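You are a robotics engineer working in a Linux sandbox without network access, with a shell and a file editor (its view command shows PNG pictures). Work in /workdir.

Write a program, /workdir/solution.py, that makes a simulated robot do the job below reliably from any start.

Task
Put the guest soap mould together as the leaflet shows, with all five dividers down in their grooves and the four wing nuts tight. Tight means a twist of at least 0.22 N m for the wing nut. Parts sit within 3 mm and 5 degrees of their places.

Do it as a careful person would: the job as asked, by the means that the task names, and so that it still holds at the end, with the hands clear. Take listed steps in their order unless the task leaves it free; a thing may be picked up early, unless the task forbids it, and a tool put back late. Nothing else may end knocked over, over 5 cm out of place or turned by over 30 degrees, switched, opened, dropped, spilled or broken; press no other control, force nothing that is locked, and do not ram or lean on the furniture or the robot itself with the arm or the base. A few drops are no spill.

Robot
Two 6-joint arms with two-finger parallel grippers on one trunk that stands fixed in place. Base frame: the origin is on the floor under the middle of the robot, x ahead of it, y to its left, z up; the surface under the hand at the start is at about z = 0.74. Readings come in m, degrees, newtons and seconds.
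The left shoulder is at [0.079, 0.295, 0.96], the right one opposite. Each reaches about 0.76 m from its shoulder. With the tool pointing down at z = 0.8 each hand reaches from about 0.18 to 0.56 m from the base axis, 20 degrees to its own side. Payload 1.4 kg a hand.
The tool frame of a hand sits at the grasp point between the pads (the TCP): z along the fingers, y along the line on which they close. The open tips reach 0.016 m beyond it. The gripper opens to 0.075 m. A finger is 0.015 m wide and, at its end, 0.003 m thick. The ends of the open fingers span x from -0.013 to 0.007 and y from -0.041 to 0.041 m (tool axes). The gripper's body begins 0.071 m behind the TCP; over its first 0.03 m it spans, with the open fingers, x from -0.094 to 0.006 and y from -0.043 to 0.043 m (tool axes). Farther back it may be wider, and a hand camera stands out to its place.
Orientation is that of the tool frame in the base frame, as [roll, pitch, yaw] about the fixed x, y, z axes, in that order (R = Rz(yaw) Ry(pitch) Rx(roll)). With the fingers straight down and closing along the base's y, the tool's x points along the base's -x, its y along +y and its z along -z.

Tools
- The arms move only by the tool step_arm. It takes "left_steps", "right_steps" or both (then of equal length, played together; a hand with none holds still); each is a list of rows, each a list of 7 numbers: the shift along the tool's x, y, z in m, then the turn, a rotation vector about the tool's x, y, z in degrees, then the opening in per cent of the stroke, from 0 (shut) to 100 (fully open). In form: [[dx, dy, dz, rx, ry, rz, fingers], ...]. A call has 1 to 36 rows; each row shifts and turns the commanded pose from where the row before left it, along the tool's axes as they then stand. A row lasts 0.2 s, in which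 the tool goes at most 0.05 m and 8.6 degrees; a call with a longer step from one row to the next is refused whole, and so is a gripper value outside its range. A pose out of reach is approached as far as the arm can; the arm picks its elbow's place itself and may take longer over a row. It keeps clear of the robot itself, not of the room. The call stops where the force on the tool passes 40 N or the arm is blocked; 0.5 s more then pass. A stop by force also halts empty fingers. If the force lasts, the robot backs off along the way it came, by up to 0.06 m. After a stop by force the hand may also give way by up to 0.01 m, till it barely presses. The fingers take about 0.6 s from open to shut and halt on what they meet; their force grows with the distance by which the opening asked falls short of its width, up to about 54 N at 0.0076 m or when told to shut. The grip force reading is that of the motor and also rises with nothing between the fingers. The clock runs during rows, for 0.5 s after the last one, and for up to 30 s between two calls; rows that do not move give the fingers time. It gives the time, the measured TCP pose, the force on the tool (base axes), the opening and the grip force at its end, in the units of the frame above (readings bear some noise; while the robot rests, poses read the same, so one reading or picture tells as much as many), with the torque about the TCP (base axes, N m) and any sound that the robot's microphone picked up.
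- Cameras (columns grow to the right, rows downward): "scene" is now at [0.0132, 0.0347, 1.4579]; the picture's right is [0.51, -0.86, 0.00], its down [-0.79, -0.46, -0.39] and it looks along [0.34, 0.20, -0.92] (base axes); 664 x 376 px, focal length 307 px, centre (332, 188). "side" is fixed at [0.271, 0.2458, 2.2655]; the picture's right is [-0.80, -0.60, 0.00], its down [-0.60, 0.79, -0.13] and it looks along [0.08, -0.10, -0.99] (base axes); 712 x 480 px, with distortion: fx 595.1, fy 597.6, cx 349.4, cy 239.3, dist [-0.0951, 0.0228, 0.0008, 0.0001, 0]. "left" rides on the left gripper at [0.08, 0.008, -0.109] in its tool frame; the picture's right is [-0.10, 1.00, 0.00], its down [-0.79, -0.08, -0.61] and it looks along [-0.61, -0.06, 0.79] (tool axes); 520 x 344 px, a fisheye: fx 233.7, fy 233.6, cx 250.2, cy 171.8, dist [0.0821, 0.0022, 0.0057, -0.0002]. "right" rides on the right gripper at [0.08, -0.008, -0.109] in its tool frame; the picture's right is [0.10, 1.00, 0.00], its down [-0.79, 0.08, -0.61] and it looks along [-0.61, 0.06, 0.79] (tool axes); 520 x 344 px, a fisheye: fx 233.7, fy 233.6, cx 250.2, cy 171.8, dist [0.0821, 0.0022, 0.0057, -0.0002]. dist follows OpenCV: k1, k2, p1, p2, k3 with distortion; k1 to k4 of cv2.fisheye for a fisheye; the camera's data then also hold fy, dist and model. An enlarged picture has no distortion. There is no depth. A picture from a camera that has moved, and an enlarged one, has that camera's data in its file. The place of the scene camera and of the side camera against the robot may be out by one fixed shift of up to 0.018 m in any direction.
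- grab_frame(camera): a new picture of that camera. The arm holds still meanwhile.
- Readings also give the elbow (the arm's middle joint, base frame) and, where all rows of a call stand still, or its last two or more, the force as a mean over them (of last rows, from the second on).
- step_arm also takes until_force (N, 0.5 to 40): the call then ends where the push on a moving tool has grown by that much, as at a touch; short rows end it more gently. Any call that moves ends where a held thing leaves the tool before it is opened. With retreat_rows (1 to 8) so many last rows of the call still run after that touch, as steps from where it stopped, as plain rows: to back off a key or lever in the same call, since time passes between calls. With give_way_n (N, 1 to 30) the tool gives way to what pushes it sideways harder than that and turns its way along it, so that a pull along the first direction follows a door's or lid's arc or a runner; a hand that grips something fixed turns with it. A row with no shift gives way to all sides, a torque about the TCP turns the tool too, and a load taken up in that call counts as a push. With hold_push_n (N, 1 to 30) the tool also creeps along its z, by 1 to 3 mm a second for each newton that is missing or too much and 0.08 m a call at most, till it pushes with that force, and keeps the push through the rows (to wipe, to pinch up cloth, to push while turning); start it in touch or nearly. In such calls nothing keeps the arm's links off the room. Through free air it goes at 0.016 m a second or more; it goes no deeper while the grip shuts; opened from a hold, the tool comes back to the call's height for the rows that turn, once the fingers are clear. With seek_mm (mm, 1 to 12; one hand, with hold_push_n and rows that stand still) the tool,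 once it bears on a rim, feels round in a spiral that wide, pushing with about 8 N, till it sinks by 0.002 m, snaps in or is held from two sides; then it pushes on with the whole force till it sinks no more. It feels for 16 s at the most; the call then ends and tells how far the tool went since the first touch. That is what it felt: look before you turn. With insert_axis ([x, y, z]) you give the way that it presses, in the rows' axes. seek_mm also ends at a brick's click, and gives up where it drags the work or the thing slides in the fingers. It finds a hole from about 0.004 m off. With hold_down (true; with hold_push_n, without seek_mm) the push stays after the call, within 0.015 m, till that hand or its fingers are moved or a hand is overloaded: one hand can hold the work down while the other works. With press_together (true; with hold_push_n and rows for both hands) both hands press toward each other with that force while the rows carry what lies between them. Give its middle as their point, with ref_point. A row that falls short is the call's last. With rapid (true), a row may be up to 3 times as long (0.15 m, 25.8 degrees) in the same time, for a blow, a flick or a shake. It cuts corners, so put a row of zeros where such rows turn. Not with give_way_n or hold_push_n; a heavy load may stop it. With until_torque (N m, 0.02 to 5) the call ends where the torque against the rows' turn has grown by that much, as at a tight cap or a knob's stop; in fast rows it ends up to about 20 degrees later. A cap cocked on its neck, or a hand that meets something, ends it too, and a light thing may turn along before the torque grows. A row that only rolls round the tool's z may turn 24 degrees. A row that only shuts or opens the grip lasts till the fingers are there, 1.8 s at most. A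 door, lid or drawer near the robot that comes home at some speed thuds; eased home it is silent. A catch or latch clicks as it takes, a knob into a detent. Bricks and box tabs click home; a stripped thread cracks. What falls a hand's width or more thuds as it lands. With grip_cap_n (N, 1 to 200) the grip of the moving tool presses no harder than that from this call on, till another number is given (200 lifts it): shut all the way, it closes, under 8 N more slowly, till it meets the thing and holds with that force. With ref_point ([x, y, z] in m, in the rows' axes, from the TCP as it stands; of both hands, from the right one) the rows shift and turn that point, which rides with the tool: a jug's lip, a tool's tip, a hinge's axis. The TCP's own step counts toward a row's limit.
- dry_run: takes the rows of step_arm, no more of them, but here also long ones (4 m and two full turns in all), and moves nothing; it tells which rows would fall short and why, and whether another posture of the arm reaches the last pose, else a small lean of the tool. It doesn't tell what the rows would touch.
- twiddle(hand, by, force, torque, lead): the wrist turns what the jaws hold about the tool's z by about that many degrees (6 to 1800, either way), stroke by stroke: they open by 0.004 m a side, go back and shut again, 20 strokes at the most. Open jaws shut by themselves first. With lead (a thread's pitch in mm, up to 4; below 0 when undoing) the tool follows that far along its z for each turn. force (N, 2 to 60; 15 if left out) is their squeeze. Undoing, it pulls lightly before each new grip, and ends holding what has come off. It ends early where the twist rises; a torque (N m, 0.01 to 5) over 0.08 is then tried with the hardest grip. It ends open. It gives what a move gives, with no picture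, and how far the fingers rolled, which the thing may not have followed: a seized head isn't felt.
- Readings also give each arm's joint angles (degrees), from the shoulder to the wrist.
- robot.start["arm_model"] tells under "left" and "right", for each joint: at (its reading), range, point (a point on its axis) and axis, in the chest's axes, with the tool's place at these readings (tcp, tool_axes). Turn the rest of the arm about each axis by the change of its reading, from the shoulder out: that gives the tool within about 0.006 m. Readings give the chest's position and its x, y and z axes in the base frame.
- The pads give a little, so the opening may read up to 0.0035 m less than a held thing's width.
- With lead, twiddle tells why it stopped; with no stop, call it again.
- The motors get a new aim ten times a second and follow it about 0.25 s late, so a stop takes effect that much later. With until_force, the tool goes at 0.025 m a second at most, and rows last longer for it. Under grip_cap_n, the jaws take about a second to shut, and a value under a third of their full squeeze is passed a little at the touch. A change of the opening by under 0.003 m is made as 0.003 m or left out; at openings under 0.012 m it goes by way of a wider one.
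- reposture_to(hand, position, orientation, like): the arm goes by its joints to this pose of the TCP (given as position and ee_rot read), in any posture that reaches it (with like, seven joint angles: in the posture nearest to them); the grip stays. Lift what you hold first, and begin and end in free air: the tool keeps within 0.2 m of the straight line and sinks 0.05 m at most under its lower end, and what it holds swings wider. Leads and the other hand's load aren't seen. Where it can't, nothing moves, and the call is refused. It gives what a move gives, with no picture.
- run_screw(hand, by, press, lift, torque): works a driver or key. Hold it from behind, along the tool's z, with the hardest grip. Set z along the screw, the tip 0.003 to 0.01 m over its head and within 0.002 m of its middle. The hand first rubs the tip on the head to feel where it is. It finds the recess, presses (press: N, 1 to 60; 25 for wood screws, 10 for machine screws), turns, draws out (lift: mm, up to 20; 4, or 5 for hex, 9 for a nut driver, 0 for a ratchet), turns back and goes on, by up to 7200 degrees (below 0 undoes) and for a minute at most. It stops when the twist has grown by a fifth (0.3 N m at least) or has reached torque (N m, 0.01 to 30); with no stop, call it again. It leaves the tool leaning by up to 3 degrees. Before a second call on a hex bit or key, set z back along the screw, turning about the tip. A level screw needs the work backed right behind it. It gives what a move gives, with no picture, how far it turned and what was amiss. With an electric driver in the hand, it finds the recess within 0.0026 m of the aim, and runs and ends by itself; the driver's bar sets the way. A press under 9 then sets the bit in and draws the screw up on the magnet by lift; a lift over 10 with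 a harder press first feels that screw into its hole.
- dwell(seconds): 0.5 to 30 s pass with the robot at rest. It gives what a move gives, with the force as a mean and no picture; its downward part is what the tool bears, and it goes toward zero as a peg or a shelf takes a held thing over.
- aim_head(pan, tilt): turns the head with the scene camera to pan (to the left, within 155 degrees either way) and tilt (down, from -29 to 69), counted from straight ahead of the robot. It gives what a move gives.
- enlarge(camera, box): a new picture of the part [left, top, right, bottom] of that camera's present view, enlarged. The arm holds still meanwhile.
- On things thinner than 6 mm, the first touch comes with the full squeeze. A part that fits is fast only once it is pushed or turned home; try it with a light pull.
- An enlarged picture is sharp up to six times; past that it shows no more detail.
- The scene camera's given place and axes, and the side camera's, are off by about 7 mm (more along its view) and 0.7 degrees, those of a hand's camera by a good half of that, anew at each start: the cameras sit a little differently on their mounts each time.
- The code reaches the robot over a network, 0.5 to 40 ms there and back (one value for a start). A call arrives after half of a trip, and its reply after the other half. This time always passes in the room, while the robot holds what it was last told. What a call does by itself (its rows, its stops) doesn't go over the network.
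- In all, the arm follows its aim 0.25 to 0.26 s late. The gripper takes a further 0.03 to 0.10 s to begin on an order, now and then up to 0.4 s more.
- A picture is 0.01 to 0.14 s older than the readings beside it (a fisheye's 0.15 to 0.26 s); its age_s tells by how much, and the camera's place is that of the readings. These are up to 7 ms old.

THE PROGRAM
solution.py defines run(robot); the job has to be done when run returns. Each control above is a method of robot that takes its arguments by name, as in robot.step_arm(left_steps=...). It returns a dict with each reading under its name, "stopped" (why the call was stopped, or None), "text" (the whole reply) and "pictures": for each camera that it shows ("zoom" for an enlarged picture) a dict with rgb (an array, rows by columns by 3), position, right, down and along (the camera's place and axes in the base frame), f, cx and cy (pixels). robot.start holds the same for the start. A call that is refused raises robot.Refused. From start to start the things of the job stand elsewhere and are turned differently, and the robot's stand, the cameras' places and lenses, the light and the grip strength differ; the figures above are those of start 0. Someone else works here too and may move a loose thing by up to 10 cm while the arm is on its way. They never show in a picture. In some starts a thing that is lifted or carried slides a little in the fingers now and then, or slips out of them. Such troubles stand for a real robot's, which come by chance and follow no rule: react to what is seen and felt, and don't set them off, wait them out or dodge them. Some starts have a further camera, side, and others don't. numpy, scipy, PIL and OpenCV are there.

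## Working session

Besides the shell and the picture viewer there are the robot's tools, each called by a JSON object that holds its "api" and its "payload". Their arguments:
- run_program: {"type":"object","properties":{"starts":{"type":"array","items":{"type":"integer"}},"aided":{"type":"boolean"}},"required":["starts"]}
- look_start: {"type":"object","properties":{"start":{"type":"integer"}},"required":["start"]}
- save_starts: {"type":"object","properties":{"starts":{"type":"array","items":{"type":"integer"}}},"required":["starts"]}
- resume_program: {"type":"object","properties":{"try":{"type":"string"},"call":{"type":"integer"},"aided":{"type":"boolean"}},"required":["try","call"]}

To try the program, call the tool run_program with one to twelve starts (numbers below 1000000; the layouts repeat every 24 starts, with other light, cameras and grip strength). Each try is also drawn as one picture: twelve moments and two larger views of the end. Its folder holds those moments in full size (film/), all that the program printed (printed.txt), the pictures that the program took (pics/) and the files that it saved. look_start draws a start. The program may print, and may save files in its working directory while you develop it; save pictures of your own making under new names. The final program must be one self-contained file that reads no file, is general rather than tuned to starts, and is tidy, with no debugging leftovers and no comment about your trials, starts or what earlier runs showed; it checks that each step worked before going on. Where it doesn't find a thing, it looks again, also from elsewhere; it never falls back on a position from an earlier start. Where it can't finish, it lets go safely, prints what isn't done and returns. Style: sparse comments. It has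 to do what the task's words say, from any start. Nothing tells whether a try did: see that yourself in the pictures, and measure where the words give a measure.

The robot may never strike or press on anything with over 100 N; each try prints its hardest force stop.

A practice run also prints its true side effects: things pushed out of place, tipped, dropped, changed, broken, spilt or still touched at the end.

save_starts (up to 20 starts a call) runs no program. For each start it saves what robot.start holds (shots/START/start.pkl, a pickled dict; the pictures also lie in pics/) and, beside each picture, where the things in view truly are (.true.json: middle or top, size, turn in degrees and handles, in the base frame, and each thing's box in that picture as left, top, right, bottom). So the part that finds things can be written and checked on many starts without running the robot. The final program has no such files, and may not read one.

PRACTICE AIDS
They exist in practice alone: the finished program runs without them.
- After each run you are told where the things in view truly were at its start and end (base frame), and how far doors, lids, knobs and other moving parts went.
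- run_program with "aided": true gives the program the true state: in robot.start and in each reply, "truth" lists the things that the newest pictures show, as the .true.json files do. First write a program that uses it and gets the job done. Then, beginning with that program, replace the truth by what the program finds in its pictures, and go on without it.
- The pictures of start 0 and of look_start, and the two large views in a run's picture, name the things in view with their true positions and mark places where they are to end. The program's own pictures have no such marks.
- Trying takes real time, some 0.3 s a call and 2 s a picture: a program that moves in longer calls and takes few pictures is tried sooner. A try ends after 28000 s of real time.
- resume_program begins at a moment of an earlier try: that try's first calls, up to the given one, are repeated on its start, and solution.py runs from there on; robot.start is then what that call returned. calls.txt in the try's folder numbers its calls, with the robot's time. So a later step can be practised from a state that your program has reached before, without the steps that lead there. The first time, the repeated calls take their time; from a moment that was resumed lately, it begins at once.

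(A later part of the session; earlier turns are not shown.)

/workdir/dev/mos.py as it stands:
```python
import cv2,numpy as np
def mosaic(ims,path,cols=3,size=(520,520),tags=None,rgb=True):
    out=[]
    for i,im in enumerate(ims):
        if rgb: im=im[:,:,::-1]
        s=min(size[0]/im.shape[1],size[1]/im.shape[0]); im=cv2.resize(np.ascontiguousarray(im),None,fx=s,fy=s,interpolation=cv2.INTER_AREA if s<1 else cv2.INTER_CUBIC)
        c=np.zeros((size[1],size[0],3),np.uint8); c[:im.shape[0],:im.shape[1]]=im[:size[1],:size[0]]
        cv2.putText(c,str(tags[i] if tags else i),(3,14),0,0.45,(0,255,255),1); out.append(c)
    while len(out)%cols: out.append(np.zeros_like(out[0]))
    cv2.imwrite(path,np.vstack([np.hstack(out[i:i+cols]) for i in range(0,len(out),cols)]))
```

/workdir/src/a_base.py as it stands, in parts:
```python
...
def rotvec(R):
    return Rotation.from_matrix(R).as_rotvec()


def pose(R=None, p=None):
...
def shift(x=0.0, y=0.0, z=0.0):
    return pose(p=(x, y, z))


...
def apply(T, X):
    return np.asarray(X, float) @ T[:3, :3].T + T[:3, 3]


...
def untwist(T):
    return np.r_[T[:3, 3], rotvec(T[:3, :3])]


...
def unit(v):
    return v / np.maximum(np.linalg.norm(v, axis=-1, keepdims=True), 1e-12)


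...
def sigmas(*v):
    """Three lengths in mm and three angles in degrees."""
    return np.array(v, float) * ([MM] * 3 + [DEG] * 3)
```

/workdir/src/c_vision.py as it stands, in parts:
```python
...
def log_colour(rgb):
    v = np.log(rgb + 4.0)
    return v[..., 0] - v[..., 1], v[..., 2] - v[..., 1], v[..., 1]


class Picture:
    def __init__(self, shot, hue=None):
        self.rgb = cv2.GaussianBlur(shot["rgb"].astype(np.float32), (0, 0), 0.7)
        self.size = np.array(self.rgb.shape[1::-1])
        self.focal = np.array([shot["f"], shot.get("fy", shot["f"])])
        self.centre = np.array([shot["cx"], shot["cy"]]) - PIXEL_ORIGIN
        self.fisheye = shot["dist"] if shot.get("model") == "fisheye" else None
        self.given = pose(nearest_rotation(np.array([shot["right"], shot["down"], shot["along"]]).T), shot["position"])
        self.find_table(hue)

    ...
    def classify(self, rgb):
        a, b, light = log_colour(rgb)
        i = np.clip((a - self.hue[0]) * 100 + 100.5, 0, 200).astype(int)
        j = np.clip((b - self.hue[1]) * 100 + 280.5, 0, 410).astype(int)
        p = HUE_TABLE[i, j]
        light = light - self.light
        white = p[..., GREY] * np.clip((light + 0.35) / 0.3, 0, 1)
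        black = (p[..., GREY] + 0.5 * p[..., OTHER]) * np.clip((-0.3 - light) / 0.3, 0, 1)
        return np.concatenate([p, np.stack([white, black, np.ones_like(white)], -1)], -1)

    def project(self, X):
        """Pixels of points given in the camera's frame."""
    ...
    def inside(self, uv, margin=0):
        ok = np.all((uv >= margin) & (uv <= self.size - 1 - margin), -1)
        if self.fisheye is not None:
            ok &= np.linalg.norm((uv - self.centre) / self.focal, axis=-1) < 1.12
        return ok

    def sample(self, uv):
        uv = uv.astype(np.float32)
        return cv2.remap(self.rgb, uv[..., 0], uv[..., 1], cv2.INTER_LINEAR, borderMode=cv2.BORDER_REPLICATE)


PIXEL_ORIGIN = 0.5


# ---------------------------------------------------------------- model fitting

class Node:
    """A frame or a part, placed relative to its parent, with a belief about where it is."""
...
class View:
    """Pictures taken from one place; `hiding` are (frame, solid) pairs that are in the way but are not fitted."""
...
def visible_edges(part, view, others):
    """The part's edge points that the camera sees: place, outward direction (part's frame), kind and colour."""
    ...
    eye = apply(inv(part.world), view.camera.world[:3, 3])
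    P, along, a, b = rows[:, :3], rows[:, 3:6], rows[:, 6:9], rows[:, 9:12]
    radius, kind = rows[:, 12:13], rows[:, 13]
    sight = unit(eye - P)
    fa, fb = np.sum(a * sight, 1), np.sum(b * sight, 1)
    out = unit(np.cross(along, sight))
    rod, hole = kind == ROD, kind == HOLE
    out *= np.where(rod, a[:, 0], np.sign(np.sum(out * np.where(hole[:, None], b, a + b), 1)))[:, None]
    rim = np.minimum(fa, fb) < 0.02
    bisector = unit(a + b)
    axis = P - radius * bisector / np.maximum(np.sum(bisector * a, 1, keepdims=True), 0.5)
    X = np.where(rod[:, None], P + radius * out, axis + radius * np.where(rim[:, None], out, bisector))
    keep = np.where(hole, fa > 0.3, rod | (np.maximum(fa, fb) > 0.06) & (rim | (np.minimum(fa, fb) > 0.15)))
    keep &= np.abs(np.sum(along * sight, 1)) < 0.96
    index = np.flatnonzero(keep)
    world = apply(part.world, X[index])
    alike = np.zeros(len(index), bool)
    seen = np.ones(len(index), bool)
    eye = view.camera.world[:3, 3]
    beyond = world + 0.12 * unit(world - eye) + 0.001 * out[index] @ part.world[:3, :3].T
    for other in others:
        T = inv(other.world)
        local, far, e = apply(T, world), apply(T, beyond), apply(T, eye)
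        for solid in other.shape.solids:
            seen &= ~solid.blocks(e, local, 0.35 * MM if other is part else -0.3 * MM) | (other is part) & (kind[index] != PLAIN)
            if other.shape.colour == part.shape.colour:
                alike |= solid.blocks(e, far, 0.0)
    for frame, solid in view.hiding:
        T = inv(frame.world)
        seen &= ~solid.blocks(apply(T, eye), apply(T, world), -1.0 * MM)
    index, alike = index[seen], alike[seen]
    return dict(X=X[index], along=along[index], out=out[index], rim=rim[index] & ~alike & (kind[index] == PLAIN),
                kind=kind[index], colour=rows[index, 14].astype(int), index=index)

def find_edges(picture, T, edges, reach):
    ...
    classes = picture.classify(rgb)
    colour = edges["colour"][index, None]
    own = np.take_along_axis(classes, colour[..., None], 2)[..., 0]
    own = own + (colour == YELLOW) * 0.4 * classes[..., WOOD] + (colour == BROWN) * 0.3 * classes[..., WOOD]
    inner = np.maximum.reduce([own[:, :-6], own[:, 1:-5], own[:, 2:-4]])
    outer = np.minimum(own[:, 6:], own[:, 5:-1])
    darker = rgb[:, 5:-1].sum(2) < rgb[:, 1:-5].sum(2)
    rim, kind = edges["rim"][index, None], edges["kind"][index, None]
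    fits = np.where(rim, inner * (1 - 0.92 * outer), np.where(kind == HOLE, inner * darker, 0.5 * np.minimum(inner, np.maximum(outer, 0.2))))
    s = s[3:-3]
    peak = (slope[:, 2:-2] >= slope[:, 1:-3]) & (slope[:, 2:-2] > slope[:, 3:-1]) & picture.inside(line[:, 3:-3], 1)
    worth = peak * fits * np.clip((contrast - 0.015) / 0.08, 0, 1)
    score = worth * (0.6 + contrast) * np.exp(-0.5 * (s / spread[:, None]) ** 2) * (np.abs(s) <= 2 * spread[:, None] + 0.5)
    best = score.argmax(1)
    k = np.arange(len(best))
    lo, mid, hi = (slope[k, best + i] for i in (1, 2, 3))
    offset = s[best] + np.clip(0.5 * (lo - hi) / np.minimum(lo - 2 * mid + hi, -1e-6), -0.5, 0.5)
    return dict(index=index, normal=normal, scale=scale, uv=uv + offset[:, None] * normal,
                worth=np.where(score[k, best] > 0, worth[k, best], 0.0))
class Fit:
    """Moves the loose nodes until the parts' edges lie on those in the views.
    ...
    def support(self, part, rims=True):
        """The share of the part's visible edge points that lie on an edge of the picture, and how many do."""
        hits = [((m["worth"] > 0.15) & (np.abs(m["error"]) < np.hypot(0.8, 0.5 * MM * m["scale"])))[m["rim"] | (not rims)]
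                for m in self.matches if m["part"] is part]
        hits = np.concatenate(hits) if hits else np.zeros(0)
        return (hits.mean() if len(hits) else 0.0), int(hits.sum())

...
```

View /workdir/pics/a.png

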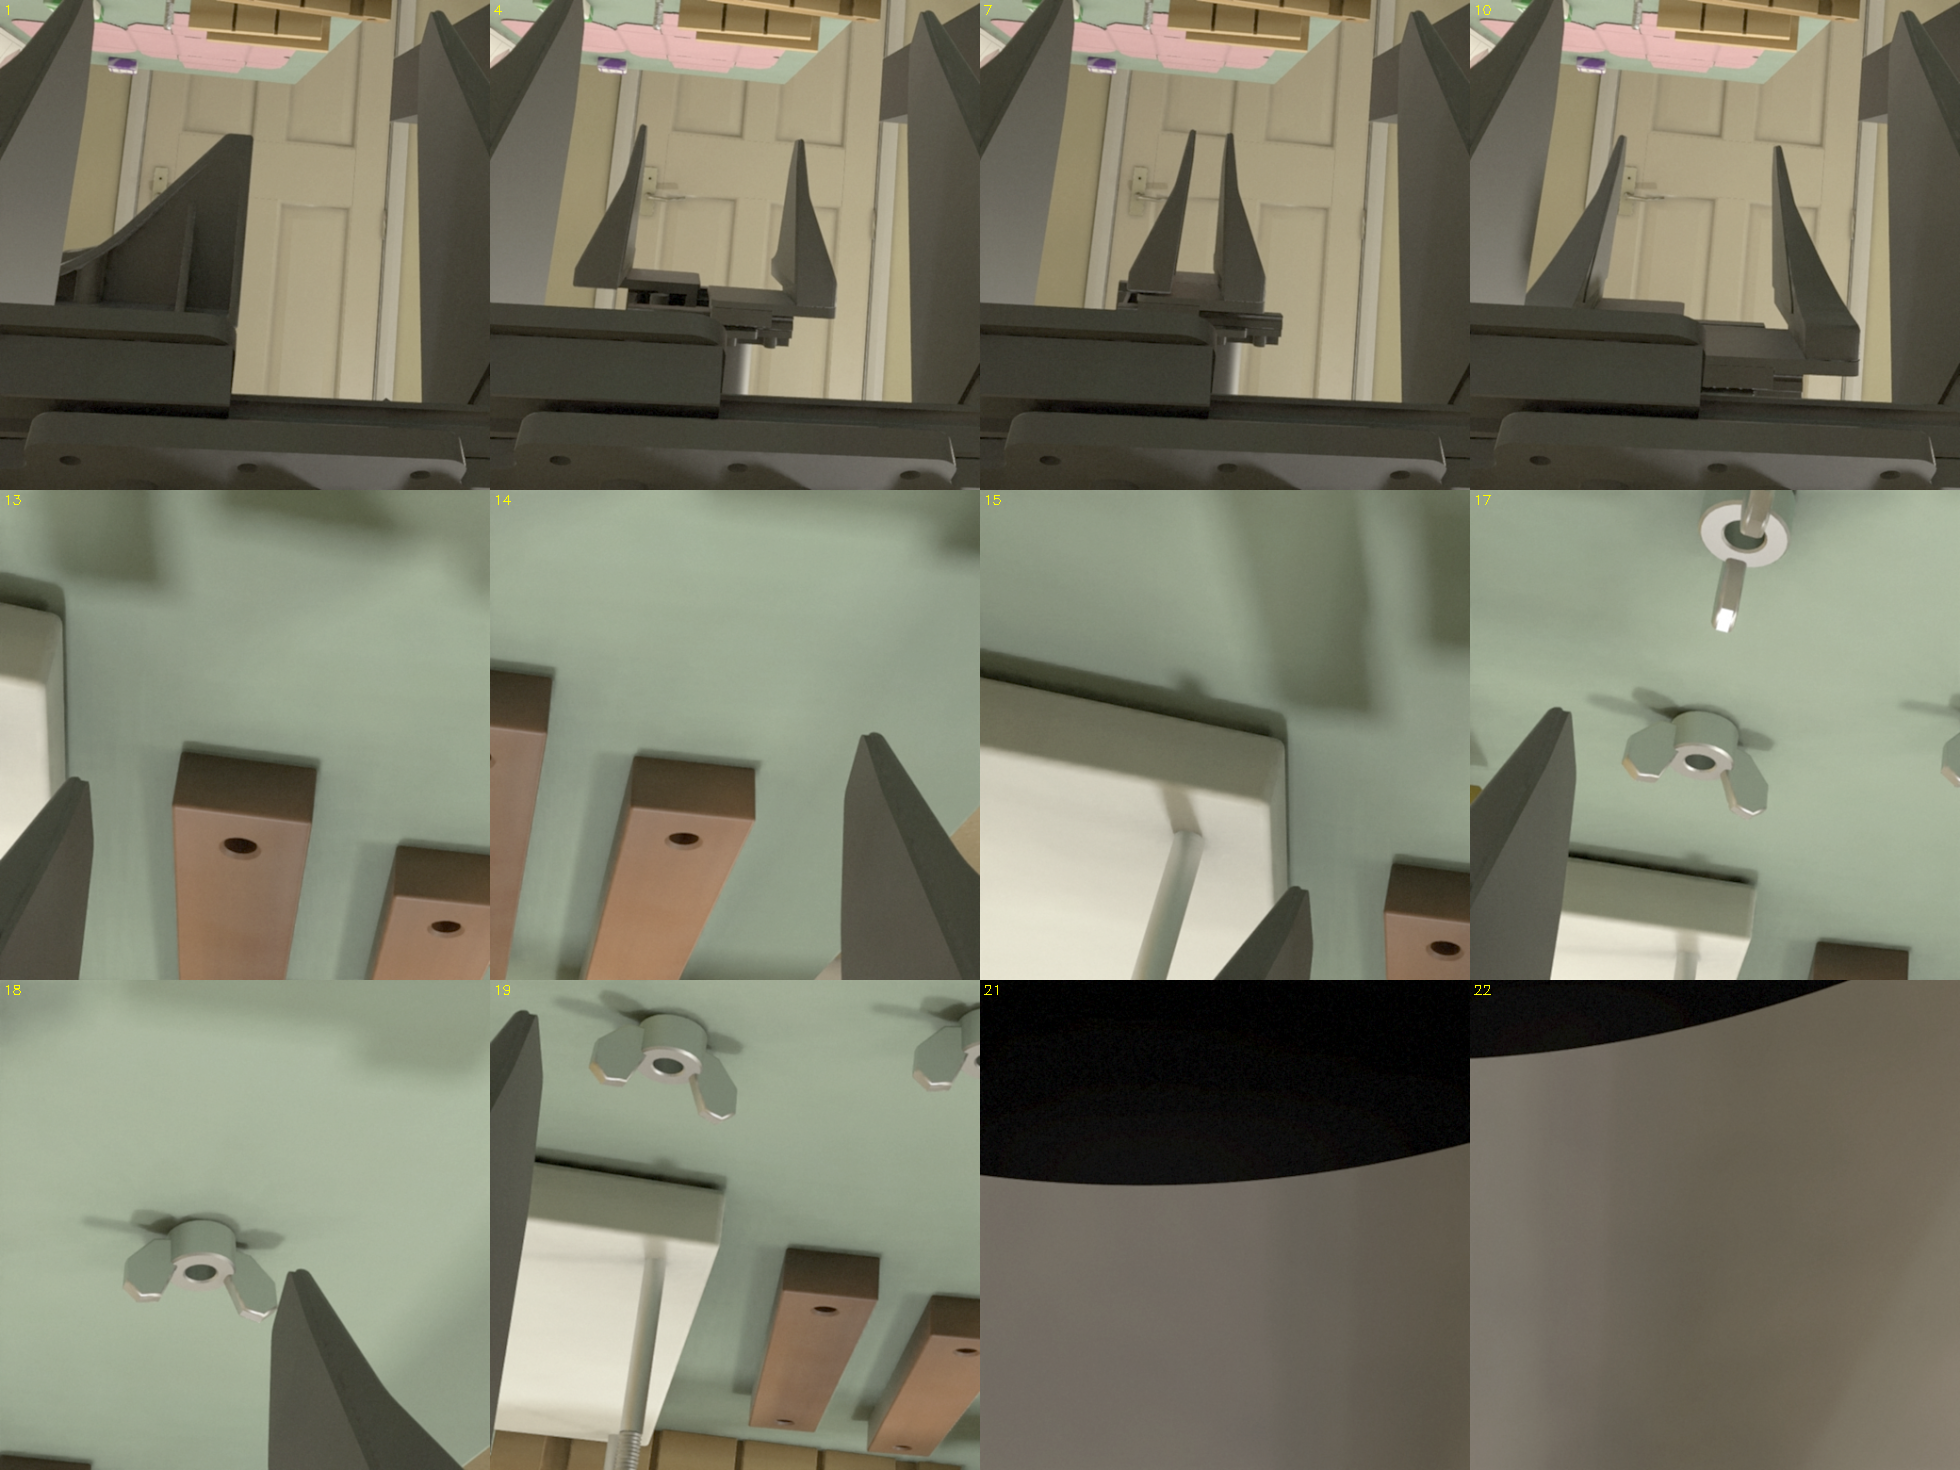

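```bash
cd /workdir; cat > dev/t4.py <<'E'
exec(open('/workdir/dev/lib.py').read())
o=pickle.load(open('/workdir/data/geo.pkl','rb'))
ims=[np.clip(255*(x[2]['rgb']/255.)**0.65,0,255).astype(np.uint8) for x in o]
idx=[2,8,20,23,29,12]
mosaic([ims[i] for i in idx],'/workdir/pics/a.png',cols=3,size=(650,430),tags=idx)
for i in idx: print(i,o[i][1]['left_gripper_width'],o[i][1]['left_position'],o[i][1]['left_joint angles'])
E
python3 dev/t4.py
```

```text
Traceback (most recent call last):
  File "/workdir/dev/t4.py", line 6, in <module>
    for i in idx: print(i,o[i][1]['left_gripper_width'],o[i][1]['left_position'],o[i][1]['left_joint angles'])
                          ~~~~~~~^^^^^^^^^^^^^^^^^^^^^^
KeyError: 'left_gripper_width'
```

View /workdir/pics/a.png

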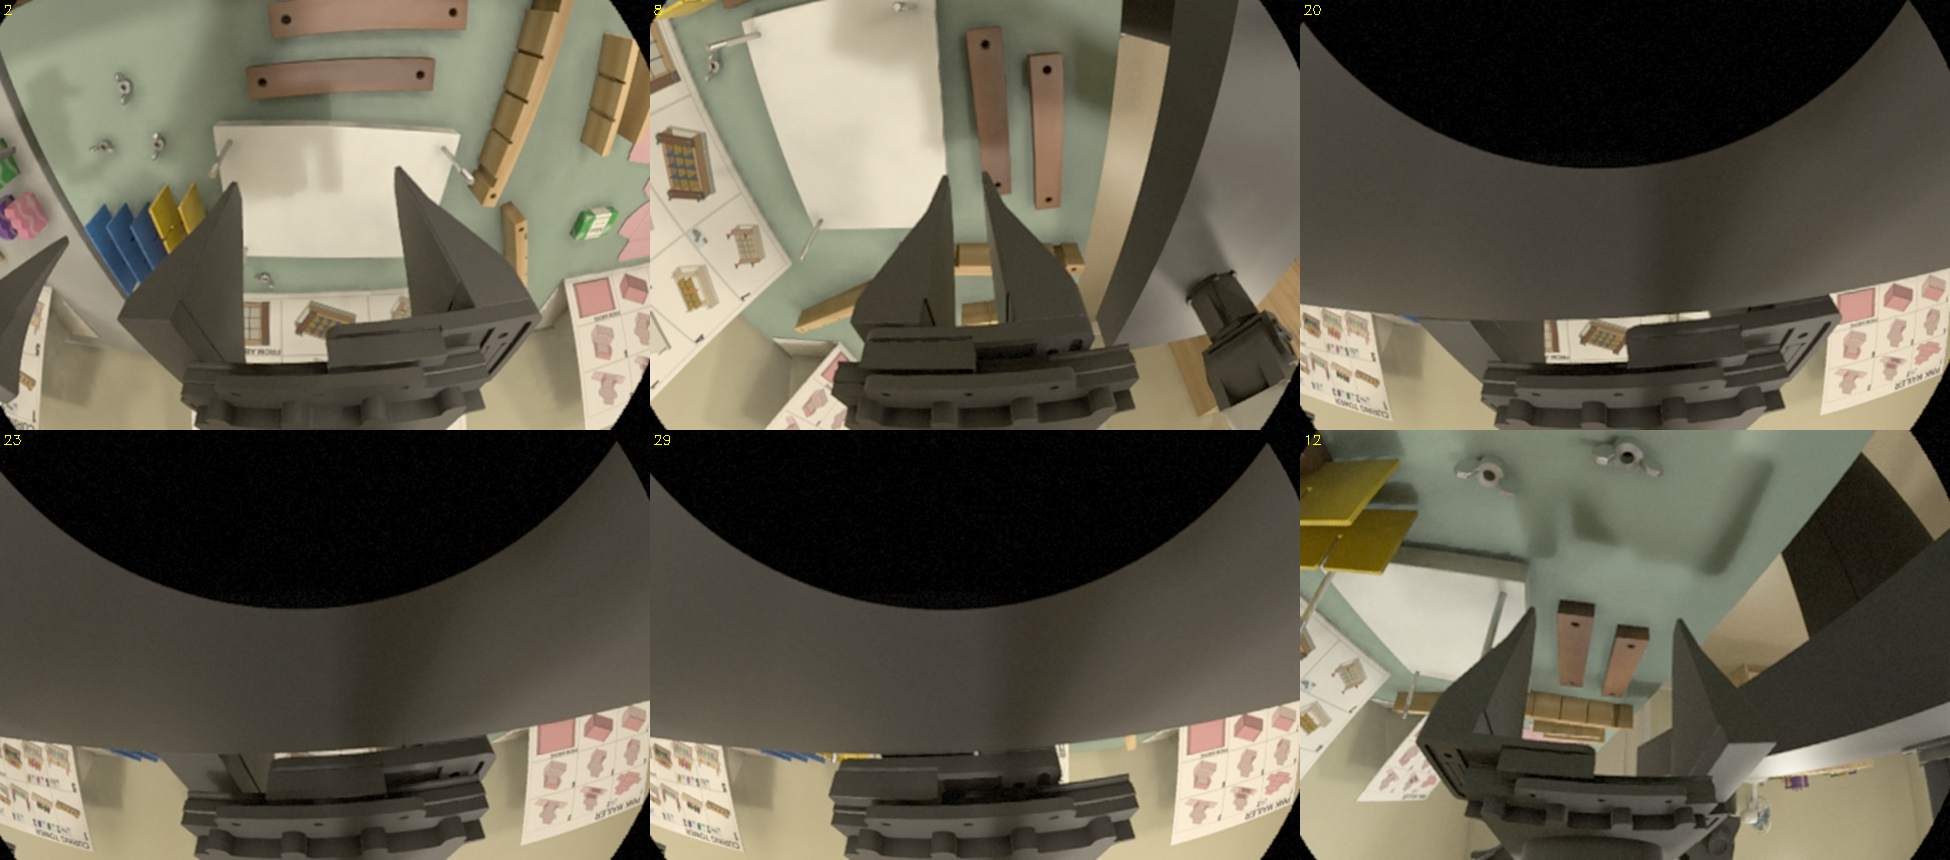

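```bash
cd /workdir; cat > dev/t4.py <<'E'
exec(open('/workdir/dev/lib.py').read())
o=pickle.load(open('/workdir/data/geo.pkl','rb')); o5=pickle.load(open('/workdir/runs/008_start5/out.pkl','rb'))
def hue(o,i0,i,pts):
    p0=Picture(o[i0][2]); p=Picture(o[i][2],p0.hue)
    for n,(u,v) in pts.items():
        c=p.rgb[int(v),int(u)]; a,b,l=log_colour(c); print(n,c.round(),np.array([a-p.hue[0],b-p.hue[1],l-p.light]),p.classify(c[None])[0].argmax() if 0 else p.classify(c[None])[0][:9])
k=520/490
hue(o,12,13,{'bar end':(245*k,285*k),'bar end low':(250*k,265*k),'bar top':(240*k,420*k),'plate side':(30*k,150*k),'shadow':(30*k,100*k),'table':(300*k,150*k),'finger':(50*k,400*k)})
hue(o,12,15,{'plate side':(100*k,230*k),'plate top':(100*k,350*k),'gap':(100*k,180*k)})
k=520/620
hue(o5,9,11,{'bar side':(200*k,338*k),'bar side2':(100*k,425*k),'bar top':(200*k,450*k)})
# pixel convention
for oo,i0,js in ((o,12,(13,14,15)),(o,16,(17,18,19)),(o5,12,(13,14)),(o5,15,(16,17))):
    p0=Picture(oo[i0][2])
    for j in js:
        p=Picture(oo[j][2],p0.hue); uv=np.dstack(np.meshgrid(np.arange(20,500,4.),np.arange(20,500,4.)))
        X=np.dstack([(uv-p.centre)/p.focal,np.ones(uv.shape[:2])]); w=p0.project(X)
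        A=cv2.remap(cv2.GaussianBlur(p.rgb,(0,0),4),uv[...,0].astype('f4'),uv[...,1].astype('f4'),1)[...,0]
        best=[]
        for dx in np.arange(-1,1.01,.1):
            for dy in np.arange(-1,1.01,.1):
                B=p0.sample(w+(dx,dy))[...,0]; best.append((np.corrcoef(np.r_[np.diff(A,axis=0).ravel(),np.diff(A,axis=1).ravel()],np.r_[np.diff(B,axis=0).ravel(),np.diff(B,axis=1).ravel()])[0,1],dx,dy))
        print(j,np.array(max(best)))
print({k:v for k,v in o[13][2].items() if k!='rgb'})
E
python3 dev/t4.py
```

```text
bar end [26. 22. 13.] [ 0.24 -0.2  -1.56] [0.   0.02 0.97 0.   0.   0.   0.   0.   0.02]
bar end low [46. 51. 37.] [ 0.01 -0.08 -0.8 ] [0.99 0.   0.   0.   0.   0.   0.   0.   0.  ]
bar top [100.  73.  50.] [ 0.41 -0.14 -0.46] [0.   0.   0.07 0.93 0.   0.   0.   0.   0.  ]
plate side [70. 71. 51.] [ 0.1  -0.1  -0.49] [0.45 0.46 0.08 0.01 0.   0.   0.01 0.   0.29]
shadow [39. 43. 29.] [ 0.01 -0.15 -0.95] [0.84 0.02 0.04 0.   0.   0.01 0.09 0.   0.06]
table [124. 138. 113.] [-0.    0.01  0.15] [0.99 0.   0.   0.   0.   0.   0.   0.   0.  ]
finger [46. 44. 34.] [ 0.13 -0.03 -0.93] [0.03 0.95 0.01 0.01 0.   0.   0.   0.   0.95]
plate side [66. 66. 47.] [ 0.11 -0.09 -0.44] [0.27 0.65 0.06 0.01 0.   0.   0.   0.   0.31]
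plate top [187. 182. 159.] [0.13 0.08 0.54] [0.   0.99 0.   0.   0.   0.   0.   0.99 0.  ]
gap [49. 54. 40.] [ 0.01 -0.06 -0.63] [0.99 0.   0.   0.   0.   0.   0.   0.   0.  ]
bar side [34. 25. 13.] [ 0.35 -0.31 -1.35] [0.   0.   0.99 0.01 0.   0.   0.   0.   0.  ]
bar side2 [36. 26. 15.] [ 0.38 -0.25 -1.31] [0.  0.  0.9 0.1 0.  0.  0.  0.  0. ]
bar top [53. 34. 20.] [ 0.5  -0.25 -1.09] [0.   0.   0.03 0.97 0.   0.   0.   0.   0.  ]
13 [ 0.91 -0.1   0.4 ]
14 [ 0.91 -0.1   0.3 ]
15 [ 0.94 -0.2   0.1 ]
17 [ 0.9 -0.1 -0.1]
18 [ 0.91 -0.1  -0.  ]
19 [ 0.9 -0.1 -0. ]
13 [ 0.81 -0.1  -0.1 ]
14 [ 0.88 -0.   -0.8 ]
16 [ 0.91 -0.8  -0.5 ]
17 [0.88 0.3  0.2 ]
{'position': array([ 0.3 , -0.14,  0.88]), 'right': array([-0.99, -0.1 , -0.04]), 'down': array([-0.08,  0.45,  0.89]), 'along': array([-0.07,  0.89, -0.46]), 'f': 1143.0, 'cx': 403.1, 'cy': 458.5, 'age_s': 0.245}
```

```bash
cd /workdir; cat > src/b_shapes.py <<'E'


# ---------------------------------------------------------------- shapes

GREEN, GREY, WOOD, BROWN, YELLOW, BLUE, OTHER, WHITE, BLACK, STEEL = range(10)
PLAIN, HOLE, ROD, RING = range(4)

PLATE = 19 * MM
WALL_H = 42 * MM
BAR_H = 15 * MM
HUB_H = 8 * MM
STUD_X, STUD_Y, STUD_TOP = 108.3 * MM, 72.2 * MM, 87 * MM
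CELL_X, CELL_Y, END_X = 43.3 * MM, 21.65 * MM, 91.1 * MM
SLOT, WIDE_SLOT = (4.3 * MM, 3.85 * MM), (13.1 * MM, 4.9 * MM)
RACK_PITCH, RACK_FLOOR = 35 * MM, 6 * MM
STROKE = 75 * MM
TIP = 16 * MM


class Solid:
    """A convex body."""

    def __init__(self, corners):
        self.corners = np.array(corners, float)
        self.planes = np.unique(ConvexHull(self.corners).equations.round(7), axis=0)

    def blocks(self, eye, X, inset):
        start = self.planes[:, :3] @ eye + self.planes[:, 3] + inset
        rate = (X - eye) @ self.planes[:, :3].T
        with np.errstate(divide="ignore", invalid="ignore"):
            t = -start / rate
        enter = np.where(rate < 0, t, 0.0).max(1)
        leave = np.where(rate >= 0, t, 1.0).min(1)
        return np.maximum(enter, 0) < np.minimum(leave, 1)

    def distance(self, X):
        return (X @ self.planes[:, :3].T + self.planes[:, 3]).max(-1)


def box(x0, x1, y0, y1, z0, z1):
    return Solid([(x, y, z) for x in (x0, x1) for y in (y0, y1) for z in (z0, z1)])


def post(x, y, z0, z1, radius):
    return Solid([(x + radius * np.cos(t), y + radius * np.sin(t), z) for t in np.arange(10) * np.pi / 5 for z in (z0, z1)])


class Shape:
    """Points along a part's edges, each with its direction and the normals of the two faces that meet there."""

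    def __init__(self, name, colour, size, spacing=3.1 * MM):
        self.name, self.colour, self.size, self.spacing = name, colour, np.array(size) * MM, spacing
        self.rows = np.zeros((0, 15))
        self.solids = []

    def add(self, P, along, a, b, radius, kind=PLAIN, colour=None):
        n = len(P)
        tail = [radius, kind, self.colour if colour is None else colour]
        self.rows = np.vstack([self.rows, np.hstack([P] + [np.broadcast_to(v, (n, 3)) for v in (along, a, b, tail)])])

    def edge(self, p, q, a, b, radius, kind=PLAIN, colour=None):
        p, q = np.array(p, float), np.array(q, float)
        length = np.linalg.norm(q - p)
        n = int(length / self.spacing) + (2 if length > 1.1 * self.spacing else 1)
        trim = min(0.3 * length, 0.4 * self.spacing)
        s = np.linspace(trim, length - trim, n) / length if n > 1 else np.array([0.5])
        self.add(p + s[:, None] * (q - p), (q - p) / length, a, b, radius, kind, colour)

    def prism(self, outline, lo, hi, radius, frame=np.eye(3)):
        """An anticlockwise outline, drawn out along the third of the frame's axes."""
        pts = np.array(outline, float) @ frame[:2]
        w = frame[2]
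        steps = unit(np.roll(pts, -1, 0) - pts)
        normals = np.cross(steps, np.cross(frame[0], frame[1]))
        for i, p in enumerate(pts):
            q = pts[(i + 1) % len(pts)]
            self.edge(p + hi * w, q + hi * w, w, normals[i], radius)
            self.edge(p + lo * w, q + lo * w, -w, normals[i], radius)
            if normals[i - 1] @ steps[i] < -0.8:
                self.edge(p + lo * w, p + hi * w, normals[i - 1], normals[i], radius)

    def ring(self, x, y, z, radius, kind=HOLE, colour=None, n=20):
        t = np.arange(n) * 2 * np.pi / n
        out = np.c_[np.cos(t), np.sin(t), np.zeros(n)]
        self.add(radius * out + (x, y, z), np.cross(UP, out), UP, -out if kind == HOLE else out, 0.0, kind, colour)

    def rod(self, x, y, z0, z1, radius):
        for side in (1, -1):
            self.edge((x, y, z0), (x, y, z1), (side, 0, 0), (0, 0, 0), radius, ROD, STEEL)

    def block(self):
        (l, w, h) = self.size
        return box(-l / 2, l / 2, -w / 2, w / 2, 0, h)


UPRIGHT = np.array([(1.0, 0, 0), (0, 0, 1), (0, 1, 0)])


def rectangle(l, w):
    return [(-l / 2, -w / 2), (l / 2, -w / 2), (l / 2, w / 2), (-l / 2, w / 2)]


def wall(name, size, grooves):
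    """The grooves (middle, width, depth) are on the +y side."""
    s = Shape(name, WOOD, size)
    right, y = s.size[:2] / 2
    left = -right
    outline = rectangle(*s.size[:2])[:3]
    s.solids.append(box(left, right, -y, y - max(g[2] for g in grooves), 0, WALL_H))
    for x, w, d in sorted(grooves, reverse=True):
        outline += [(x + w / 2, y), (x + w / 2, y - d), (x - w / 2, y - d), (x - w / 2, y)]
        s.solids.append(box(x + w / 2, right, -y, y, 0, WALL_H))
        right = x - w / 2
    s.solids.append(box(left, right, -y, y, 0, WALL_H))
    s.prism(outline + [(left, y)], 0, WALL_H, 0.5 * MM)
    return s


def long_wall():
    s = wall("long wall", (244, 18, 42), [(k * CELL_X, *SLOT) for k in (-1, 0, 1)] + [(k * END_X, *WIDE_SLOT) for k in (-1, 1)])
    for k in (-1, 1):
        s.ring(k * STUD_X, 0, WALL_H - 0.8 * MM, 3.7 * MM)
    return s


def divider(name, colour, length, cuts, from_top):
    s = Shape(name, colour, (length, 3.2, 50.4))
    (l, t, _), h = s.size / 2, s.size[2]
    w, c, z = 2.2 * MM, 1.8 * MM, 24.5 * MM
    outline = [(-l, 0), (l, 0), (l, h)]
    for x in sorted(cuts, reverse=True):
        outline += [(x + w + c, h), (x + w, h - c), (x + w, z), (x - w, z), (x - w, h - c), (x - w - c, h)]
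    outline.append((-l, h))
    if not from_top:
        outline = [(x, h - z) for x, z in outline[::-1]]
    s.prism(outline, -t, t, 0.3 * MM, UPRIGHT)
    s.solids.append(s.block())
    return s


def plank(name, size):
    s = Shape(name, BROWN, size)
    s.prism(rectangle(*s.size[:2]), 0, s.size[2], 0.7 * MM)
    s.solids.append(s.block())
    return s


def clamp_bar():
    s = plank("clamp bar", (172.2, 30, 15))
    for k in (-1, 1):
        s.ring(k * STUD_Y, 0, BAR_H - 0.8 * MM, 3.85 * MM)
    return s


def mould_base():
    s = Shape("base", GREY, (248, 176, 19))
    s.prism(rectangle(*s.size[:2]), 3 * MM, PLATE, 2 * MM)
    s.solids.append(s.block())
    for x in (-STUD_X, STUD_X):
        for y in (-STUD_Y, STUD_Y):
            s.rod(x, y, PLATE + 2 * MM, STUD_TOP - 2 * MM, 3 * MM)
            s.ring(x, y, STUD_TOP, 2 * MM, RING, STEEL, 12)
            s.solids.append(post(x, y, PLATE, STUD_TOP, 3 * MM))
    return s


def wing_nut():
    s = Shape("wing nut", STEEL, (34, 15, 18), 1.3 * MM)
    s.ring(0, 0, HUB_H, 7.3 * MM, RING, n=36)
    s.ring(0, 0, HUB_H, 3.3 * MM, n=20)
    s.solids.append(post(0, 0, 0, HUB_H, 7.4 * MM))
    wing = np.array([(7.5, 1), (13.5, 4), (17, 11), (16.3, 16.5), (13, 18), (9.5, 16), (5.5, 8)]) * MM
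    for outline in (wing, wing[::-1] * (-1, 1)):
        s.prism(outline, -1.8 * MM, 1.8 * MM, 0.3 * MM, UPRIGHT)
        s.solids.append(Solid([(x, y, z) for x, z in outline for y in (-1.8 * MM, 1.8 * MM)]))
    return s


def finger(side):
    """In the tool's frame with the jaws shut; sections are (z, x from, x to, thickness)."""
    s = Shape("finger", BLACK, (0, 0, 0), 1.0 * MM)
    sections = np.array(FINGER) * MM
    rings = [[(x, side * y, z) for x in (x0, x1) for y in (0, t)] for z, x0, x1, t in sections]
    s.solids = [Solid(a + b) for a, b in zip(rings, rings[1:])]
    (slant, _, inner, outer), (slant2, _, _, outer2) = rings[:2]
    X, Y = np.array([1.0, 0, 0]), np.array([0.0, side, 0])
    s.edge(outer, outer2, X, Y, 0.3 * MM)
    s.edge(inner, outer, X, UP, 0.3 * MM)
    s.edge(inner, slant, -Y, UP, 0.3 * MM)
    s.edge(slant, slant2, -Y, unit(UP - X), 0.3 * MM)
    return s


FINGER = [(16, -3, 5, 3), (-4, -23, 6, 6.5), (-26, -46, 6.5, 15), (-52, -75, 7, 23), (-75, -90, 7, 23)]
SHAPES = dict(base=mould_base(), long=long_wall(), bar=clamp_bar(), nut=wing_nut(), rack=plank("rack", (70, 168.5, 19)),
              short=wall("short wall", (135, 12, 42), [(k * CELL_Y, *SLOT) for k in (-1, 1)]),
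              yellow=divider("long divider", YELLOW, 177, (-CELL_X, 0, CELL_X), True),
              blue=divider("short divider", BLUE, 132.9, (-CELL_Y, CELL_Y), False))
FINGERS = {side: finger(side) for side in (-1, 1)}
PALM = box(-0.094, 0.009, -0.05, 0.05, -0.2, -0.055)
E
python3 - <<'E'
import re
p='/workdir/src/c_vision.py'; s=open(p).read()
s=s.replace('''        return np.concatenate([p, np.stack([white, black, np.ones_like(white)], -1)], -1)''','''        p[..., BROWN] += p[..., WOOD] * np.clip((-0.7 - light) / 0.3, 0, 1) * (b - self.hue[1] > -0.42)
        return np.concatenate([p, np.stack([white, black, np.ones_like(white)], -1)], -1)''')
s=s.replace("keep = np.where(hole, fa > 0.3, rod | (np.maximum(fa, fb) > 0.06) & (rim | (np.minimum(fa, fb) > 0.15)))","keep = np.where(hole | (kind == RING), fa > 0.3, rod | np.where(rim, np.maximum(fa, fb) > 0.0, np.minimum(fa, fb) > 0.15))")
s=s.replace("rim = np.minimum(fa, fb) < 0.02","rim = np.minimum(fa, fb) < 0.0")
s=s.replace("| (other is part) & (kind[index] != PLAIN)","| (other is part) & own")
s=s.replace("    alike = np.zeros(len(index), bool)\n","    own = (kind[index] != PLAIN) & (part.shape.colour != STEEL)\n    alike = np.zeros(len(index), bool)\n")
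s=s.replace("if other.shape.colour == part.shape.colour:","if other.shape.colour == part.shape.colour and other is not part:")
s=s.replace("    fits = np.where(rim, inner * (1 - 0.92 * outer), np.where(kind == HOLE, inner * darker, 0.5 * np.minimum(inner, np.maximum(outer, 0.2))))\n","    fits = np.where(rim, inner * (1 - 0.92 * outer), np.where(kind == HOLE, inner * darker, 0.5 * np.minimum(inner, np.maximum(outer, 0.2))))\n    fits = np.where(colour == STEEL, 0.8, fits)\n")
s=s.replace("PIXEL_ORIGIN = 0.5\n\n\n","").replace("- PIXEL_ORIGIN","- 0.5")
open(p,'w').write(s)
E
cat >> dev/lib.py <<'E'
S=SHAPES
def wire(im,picture,Tc,part,z=1,col=(255,0,0),others=None):
    e=visible_edges(part,View(Node(Tc),[]),others or [part]); uv=picture.project(apply(inv(Tc)@part.world,e['X']))
    for p in uv[picture.inside(uv)]: cv2.circle(im,tuple(int(v) for v in ((p+0.5)*z-0.5)*16),16,col,-1,cv2.LINE_AA,4)
def hull(im,picture,Tc,T,solid,z=1,col=(255,255,0)):
    c=solid.corners; X=np.vstack([c[i]+(c[j]-c[i])*np.linspace(0,1,8)[:,None] for i in range(len(c)) for j in range(i)])
    uv=picture.project(apply(inv(Tc)@T,X)); h=cv2.convexHull(np.clip((uv+0.5)*z-0.5,-9999,9999).astype(np.float32)); cv2.polylines(im,[(h*16).astype(np.int32)],True,col,1,cv2.LINE_AA,4)
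def bright(picture,z=1): return cv2.resize(np.clip(255*(picture.rgb/255.)**0.65,0,255).astype(np.uint8),None,fx=z,fy=z,interpolation=cv2.INTER_CUBIC)
def read_pose(r,h): return pose(Rotation.from_euler('xyz',r[h+'_ee_rot'],degrees=True).as_matrix(),r[h+'_position'])
MOUNT={}
_st=pickle.load(open('/workdir/shots/0/start.pkl','rb'))
for _h in HANDS: MOUNT[_h]=inv(read_pose(_st,_h))@Picture(_st['pictures'][_h]).given
U=sigmas(1,1,1,1,1,1)
E
cat > dev/t5.py <<'E'
exec(open('/workdir/dev/lib.py').read())
o=pickle.load(open('/workdir/data/geo.pkl','rb'))
for s in (0,1,2):
    st=pickle.load(open(f'/workdir/shots/{s}/start.pkl','rb'))
    for h in HANDS: print(untwist(inv(read_pose(st,h))@Picture(st['pictures'][h]).given)/U,{k:st['pictures'][h][k] for k in ('f','fy','cx','cy','dist')})
ims=[]
for i0,js,h,w in ((12,(13,14,15,17,18),'right',0.0749),(8,(),'left',0.015),(2,(),'left',0.0749)):
    p0=Picture(o[i0][2]); pics=[p0]+[Picture(o[j][2],p0.hue) for j in js]
    cam=Node(MOUNT[h].copy()); fs=[Node(shift(y=k*w/2),FINGERS[k]) for k in (-1,1)]
    f=Fit([View(cam,pics)],fs,{cam:sigmas(4,4,4,.3,.3,.3)},reaches=(5,3,2,1,0.5))
    print(h,(cam.T[:3,3]-MOUNT[h][:3,3])/MM,rotvec(cam.T[:3,:3]@MOUNT[h][:3,:3].T)/DEG,[f.support(x) for x in fs])
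    for p in pics[:3]+pics[5:]:
        z=2 if p is p0 else 2; im=bright(p,z)
        for x in fs:
            wire(im,p,cam.T,x,z)
            if p is p0:
                for so in x.shape.solids: hull(im,p,cam.T,x.T,so,z)
        if p is p0: hull(im,p,cam.T,np.eye(4),PALM,z)
        ims.append(im)
mosaic(ims,'/workdir/pics/a.png',cols=3,size=(660,600))
E
python3 dev/t5.py
```

```text
[  80.52    7.41 -110.22  -28.34  -31.27   91.81] {'f': 233.7, 'fy': 233.6, 'cx': 250.2, 'cy': 171.8, 'dist': array([ 0.08,  0.  ,  0.01, -0.  ])}
[  78.56   -8.9  -109.8   -30.56  -27.59   81.14] {'f': 233.7, 'fy': 233.6, 'cx': 250.2, 'cy': 171.8, 'dist': array([ 0.08,  0.  ,  0.01, -0.  ])}
[  80.84    7.36 -110.22  -28.41  -31.43   91.74] {'f': 233.7, 'fy': 233.6, 'cx': 250.2, 'cy': 171.8, 'dist': array([ 0.08,  0.  ,  0.01, -0.  ])}
[  78.35   -8.19 -110.01  -30.5   -27.79   81.11] {'f': 233.7, 'fy': 233.6, 'cx': 250.2, 'cy': 171.8, 'dist': array([ 0.08,  0.  ,  0.01, -0.  ])}
[  79.74    7.96 -110.    -28.41  -31.27   91.79] {'f': 233.7, 'fy': 233.6, 'cx': 250.2, 'cy': 171.8, 'dist': array([ 0.08,  0.  ,  0.01, -0.  ])}
[  81.23   -7.71 -109.57  -30.51  -27.6    81.07] {'f': 233.7, 'fy': 233.6, 'cx': 250.2, 'cy': 171.8, 'dist': array([ 0.08,  0.  ,  0.01, -0.  ])}
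right [ 6.45  3.69 -4.96] [-0.04 -0.04 -0.08] [(np.float64(0.7932489451476793), 188), (np.float64(0.6134020618556701), 119)]
left [-8.26 -1.94  7.34] [-0.03 -0.06  0.05] [(np.float64(0.9552238805970149), 64), (np.float64(1.0), 67)]
left [-7.84 -2.    7.01] [-0.05 -0.08  0.08] [(np.float64(1.0), 67), (np.float64(0.9850746268656716), 66)]
```

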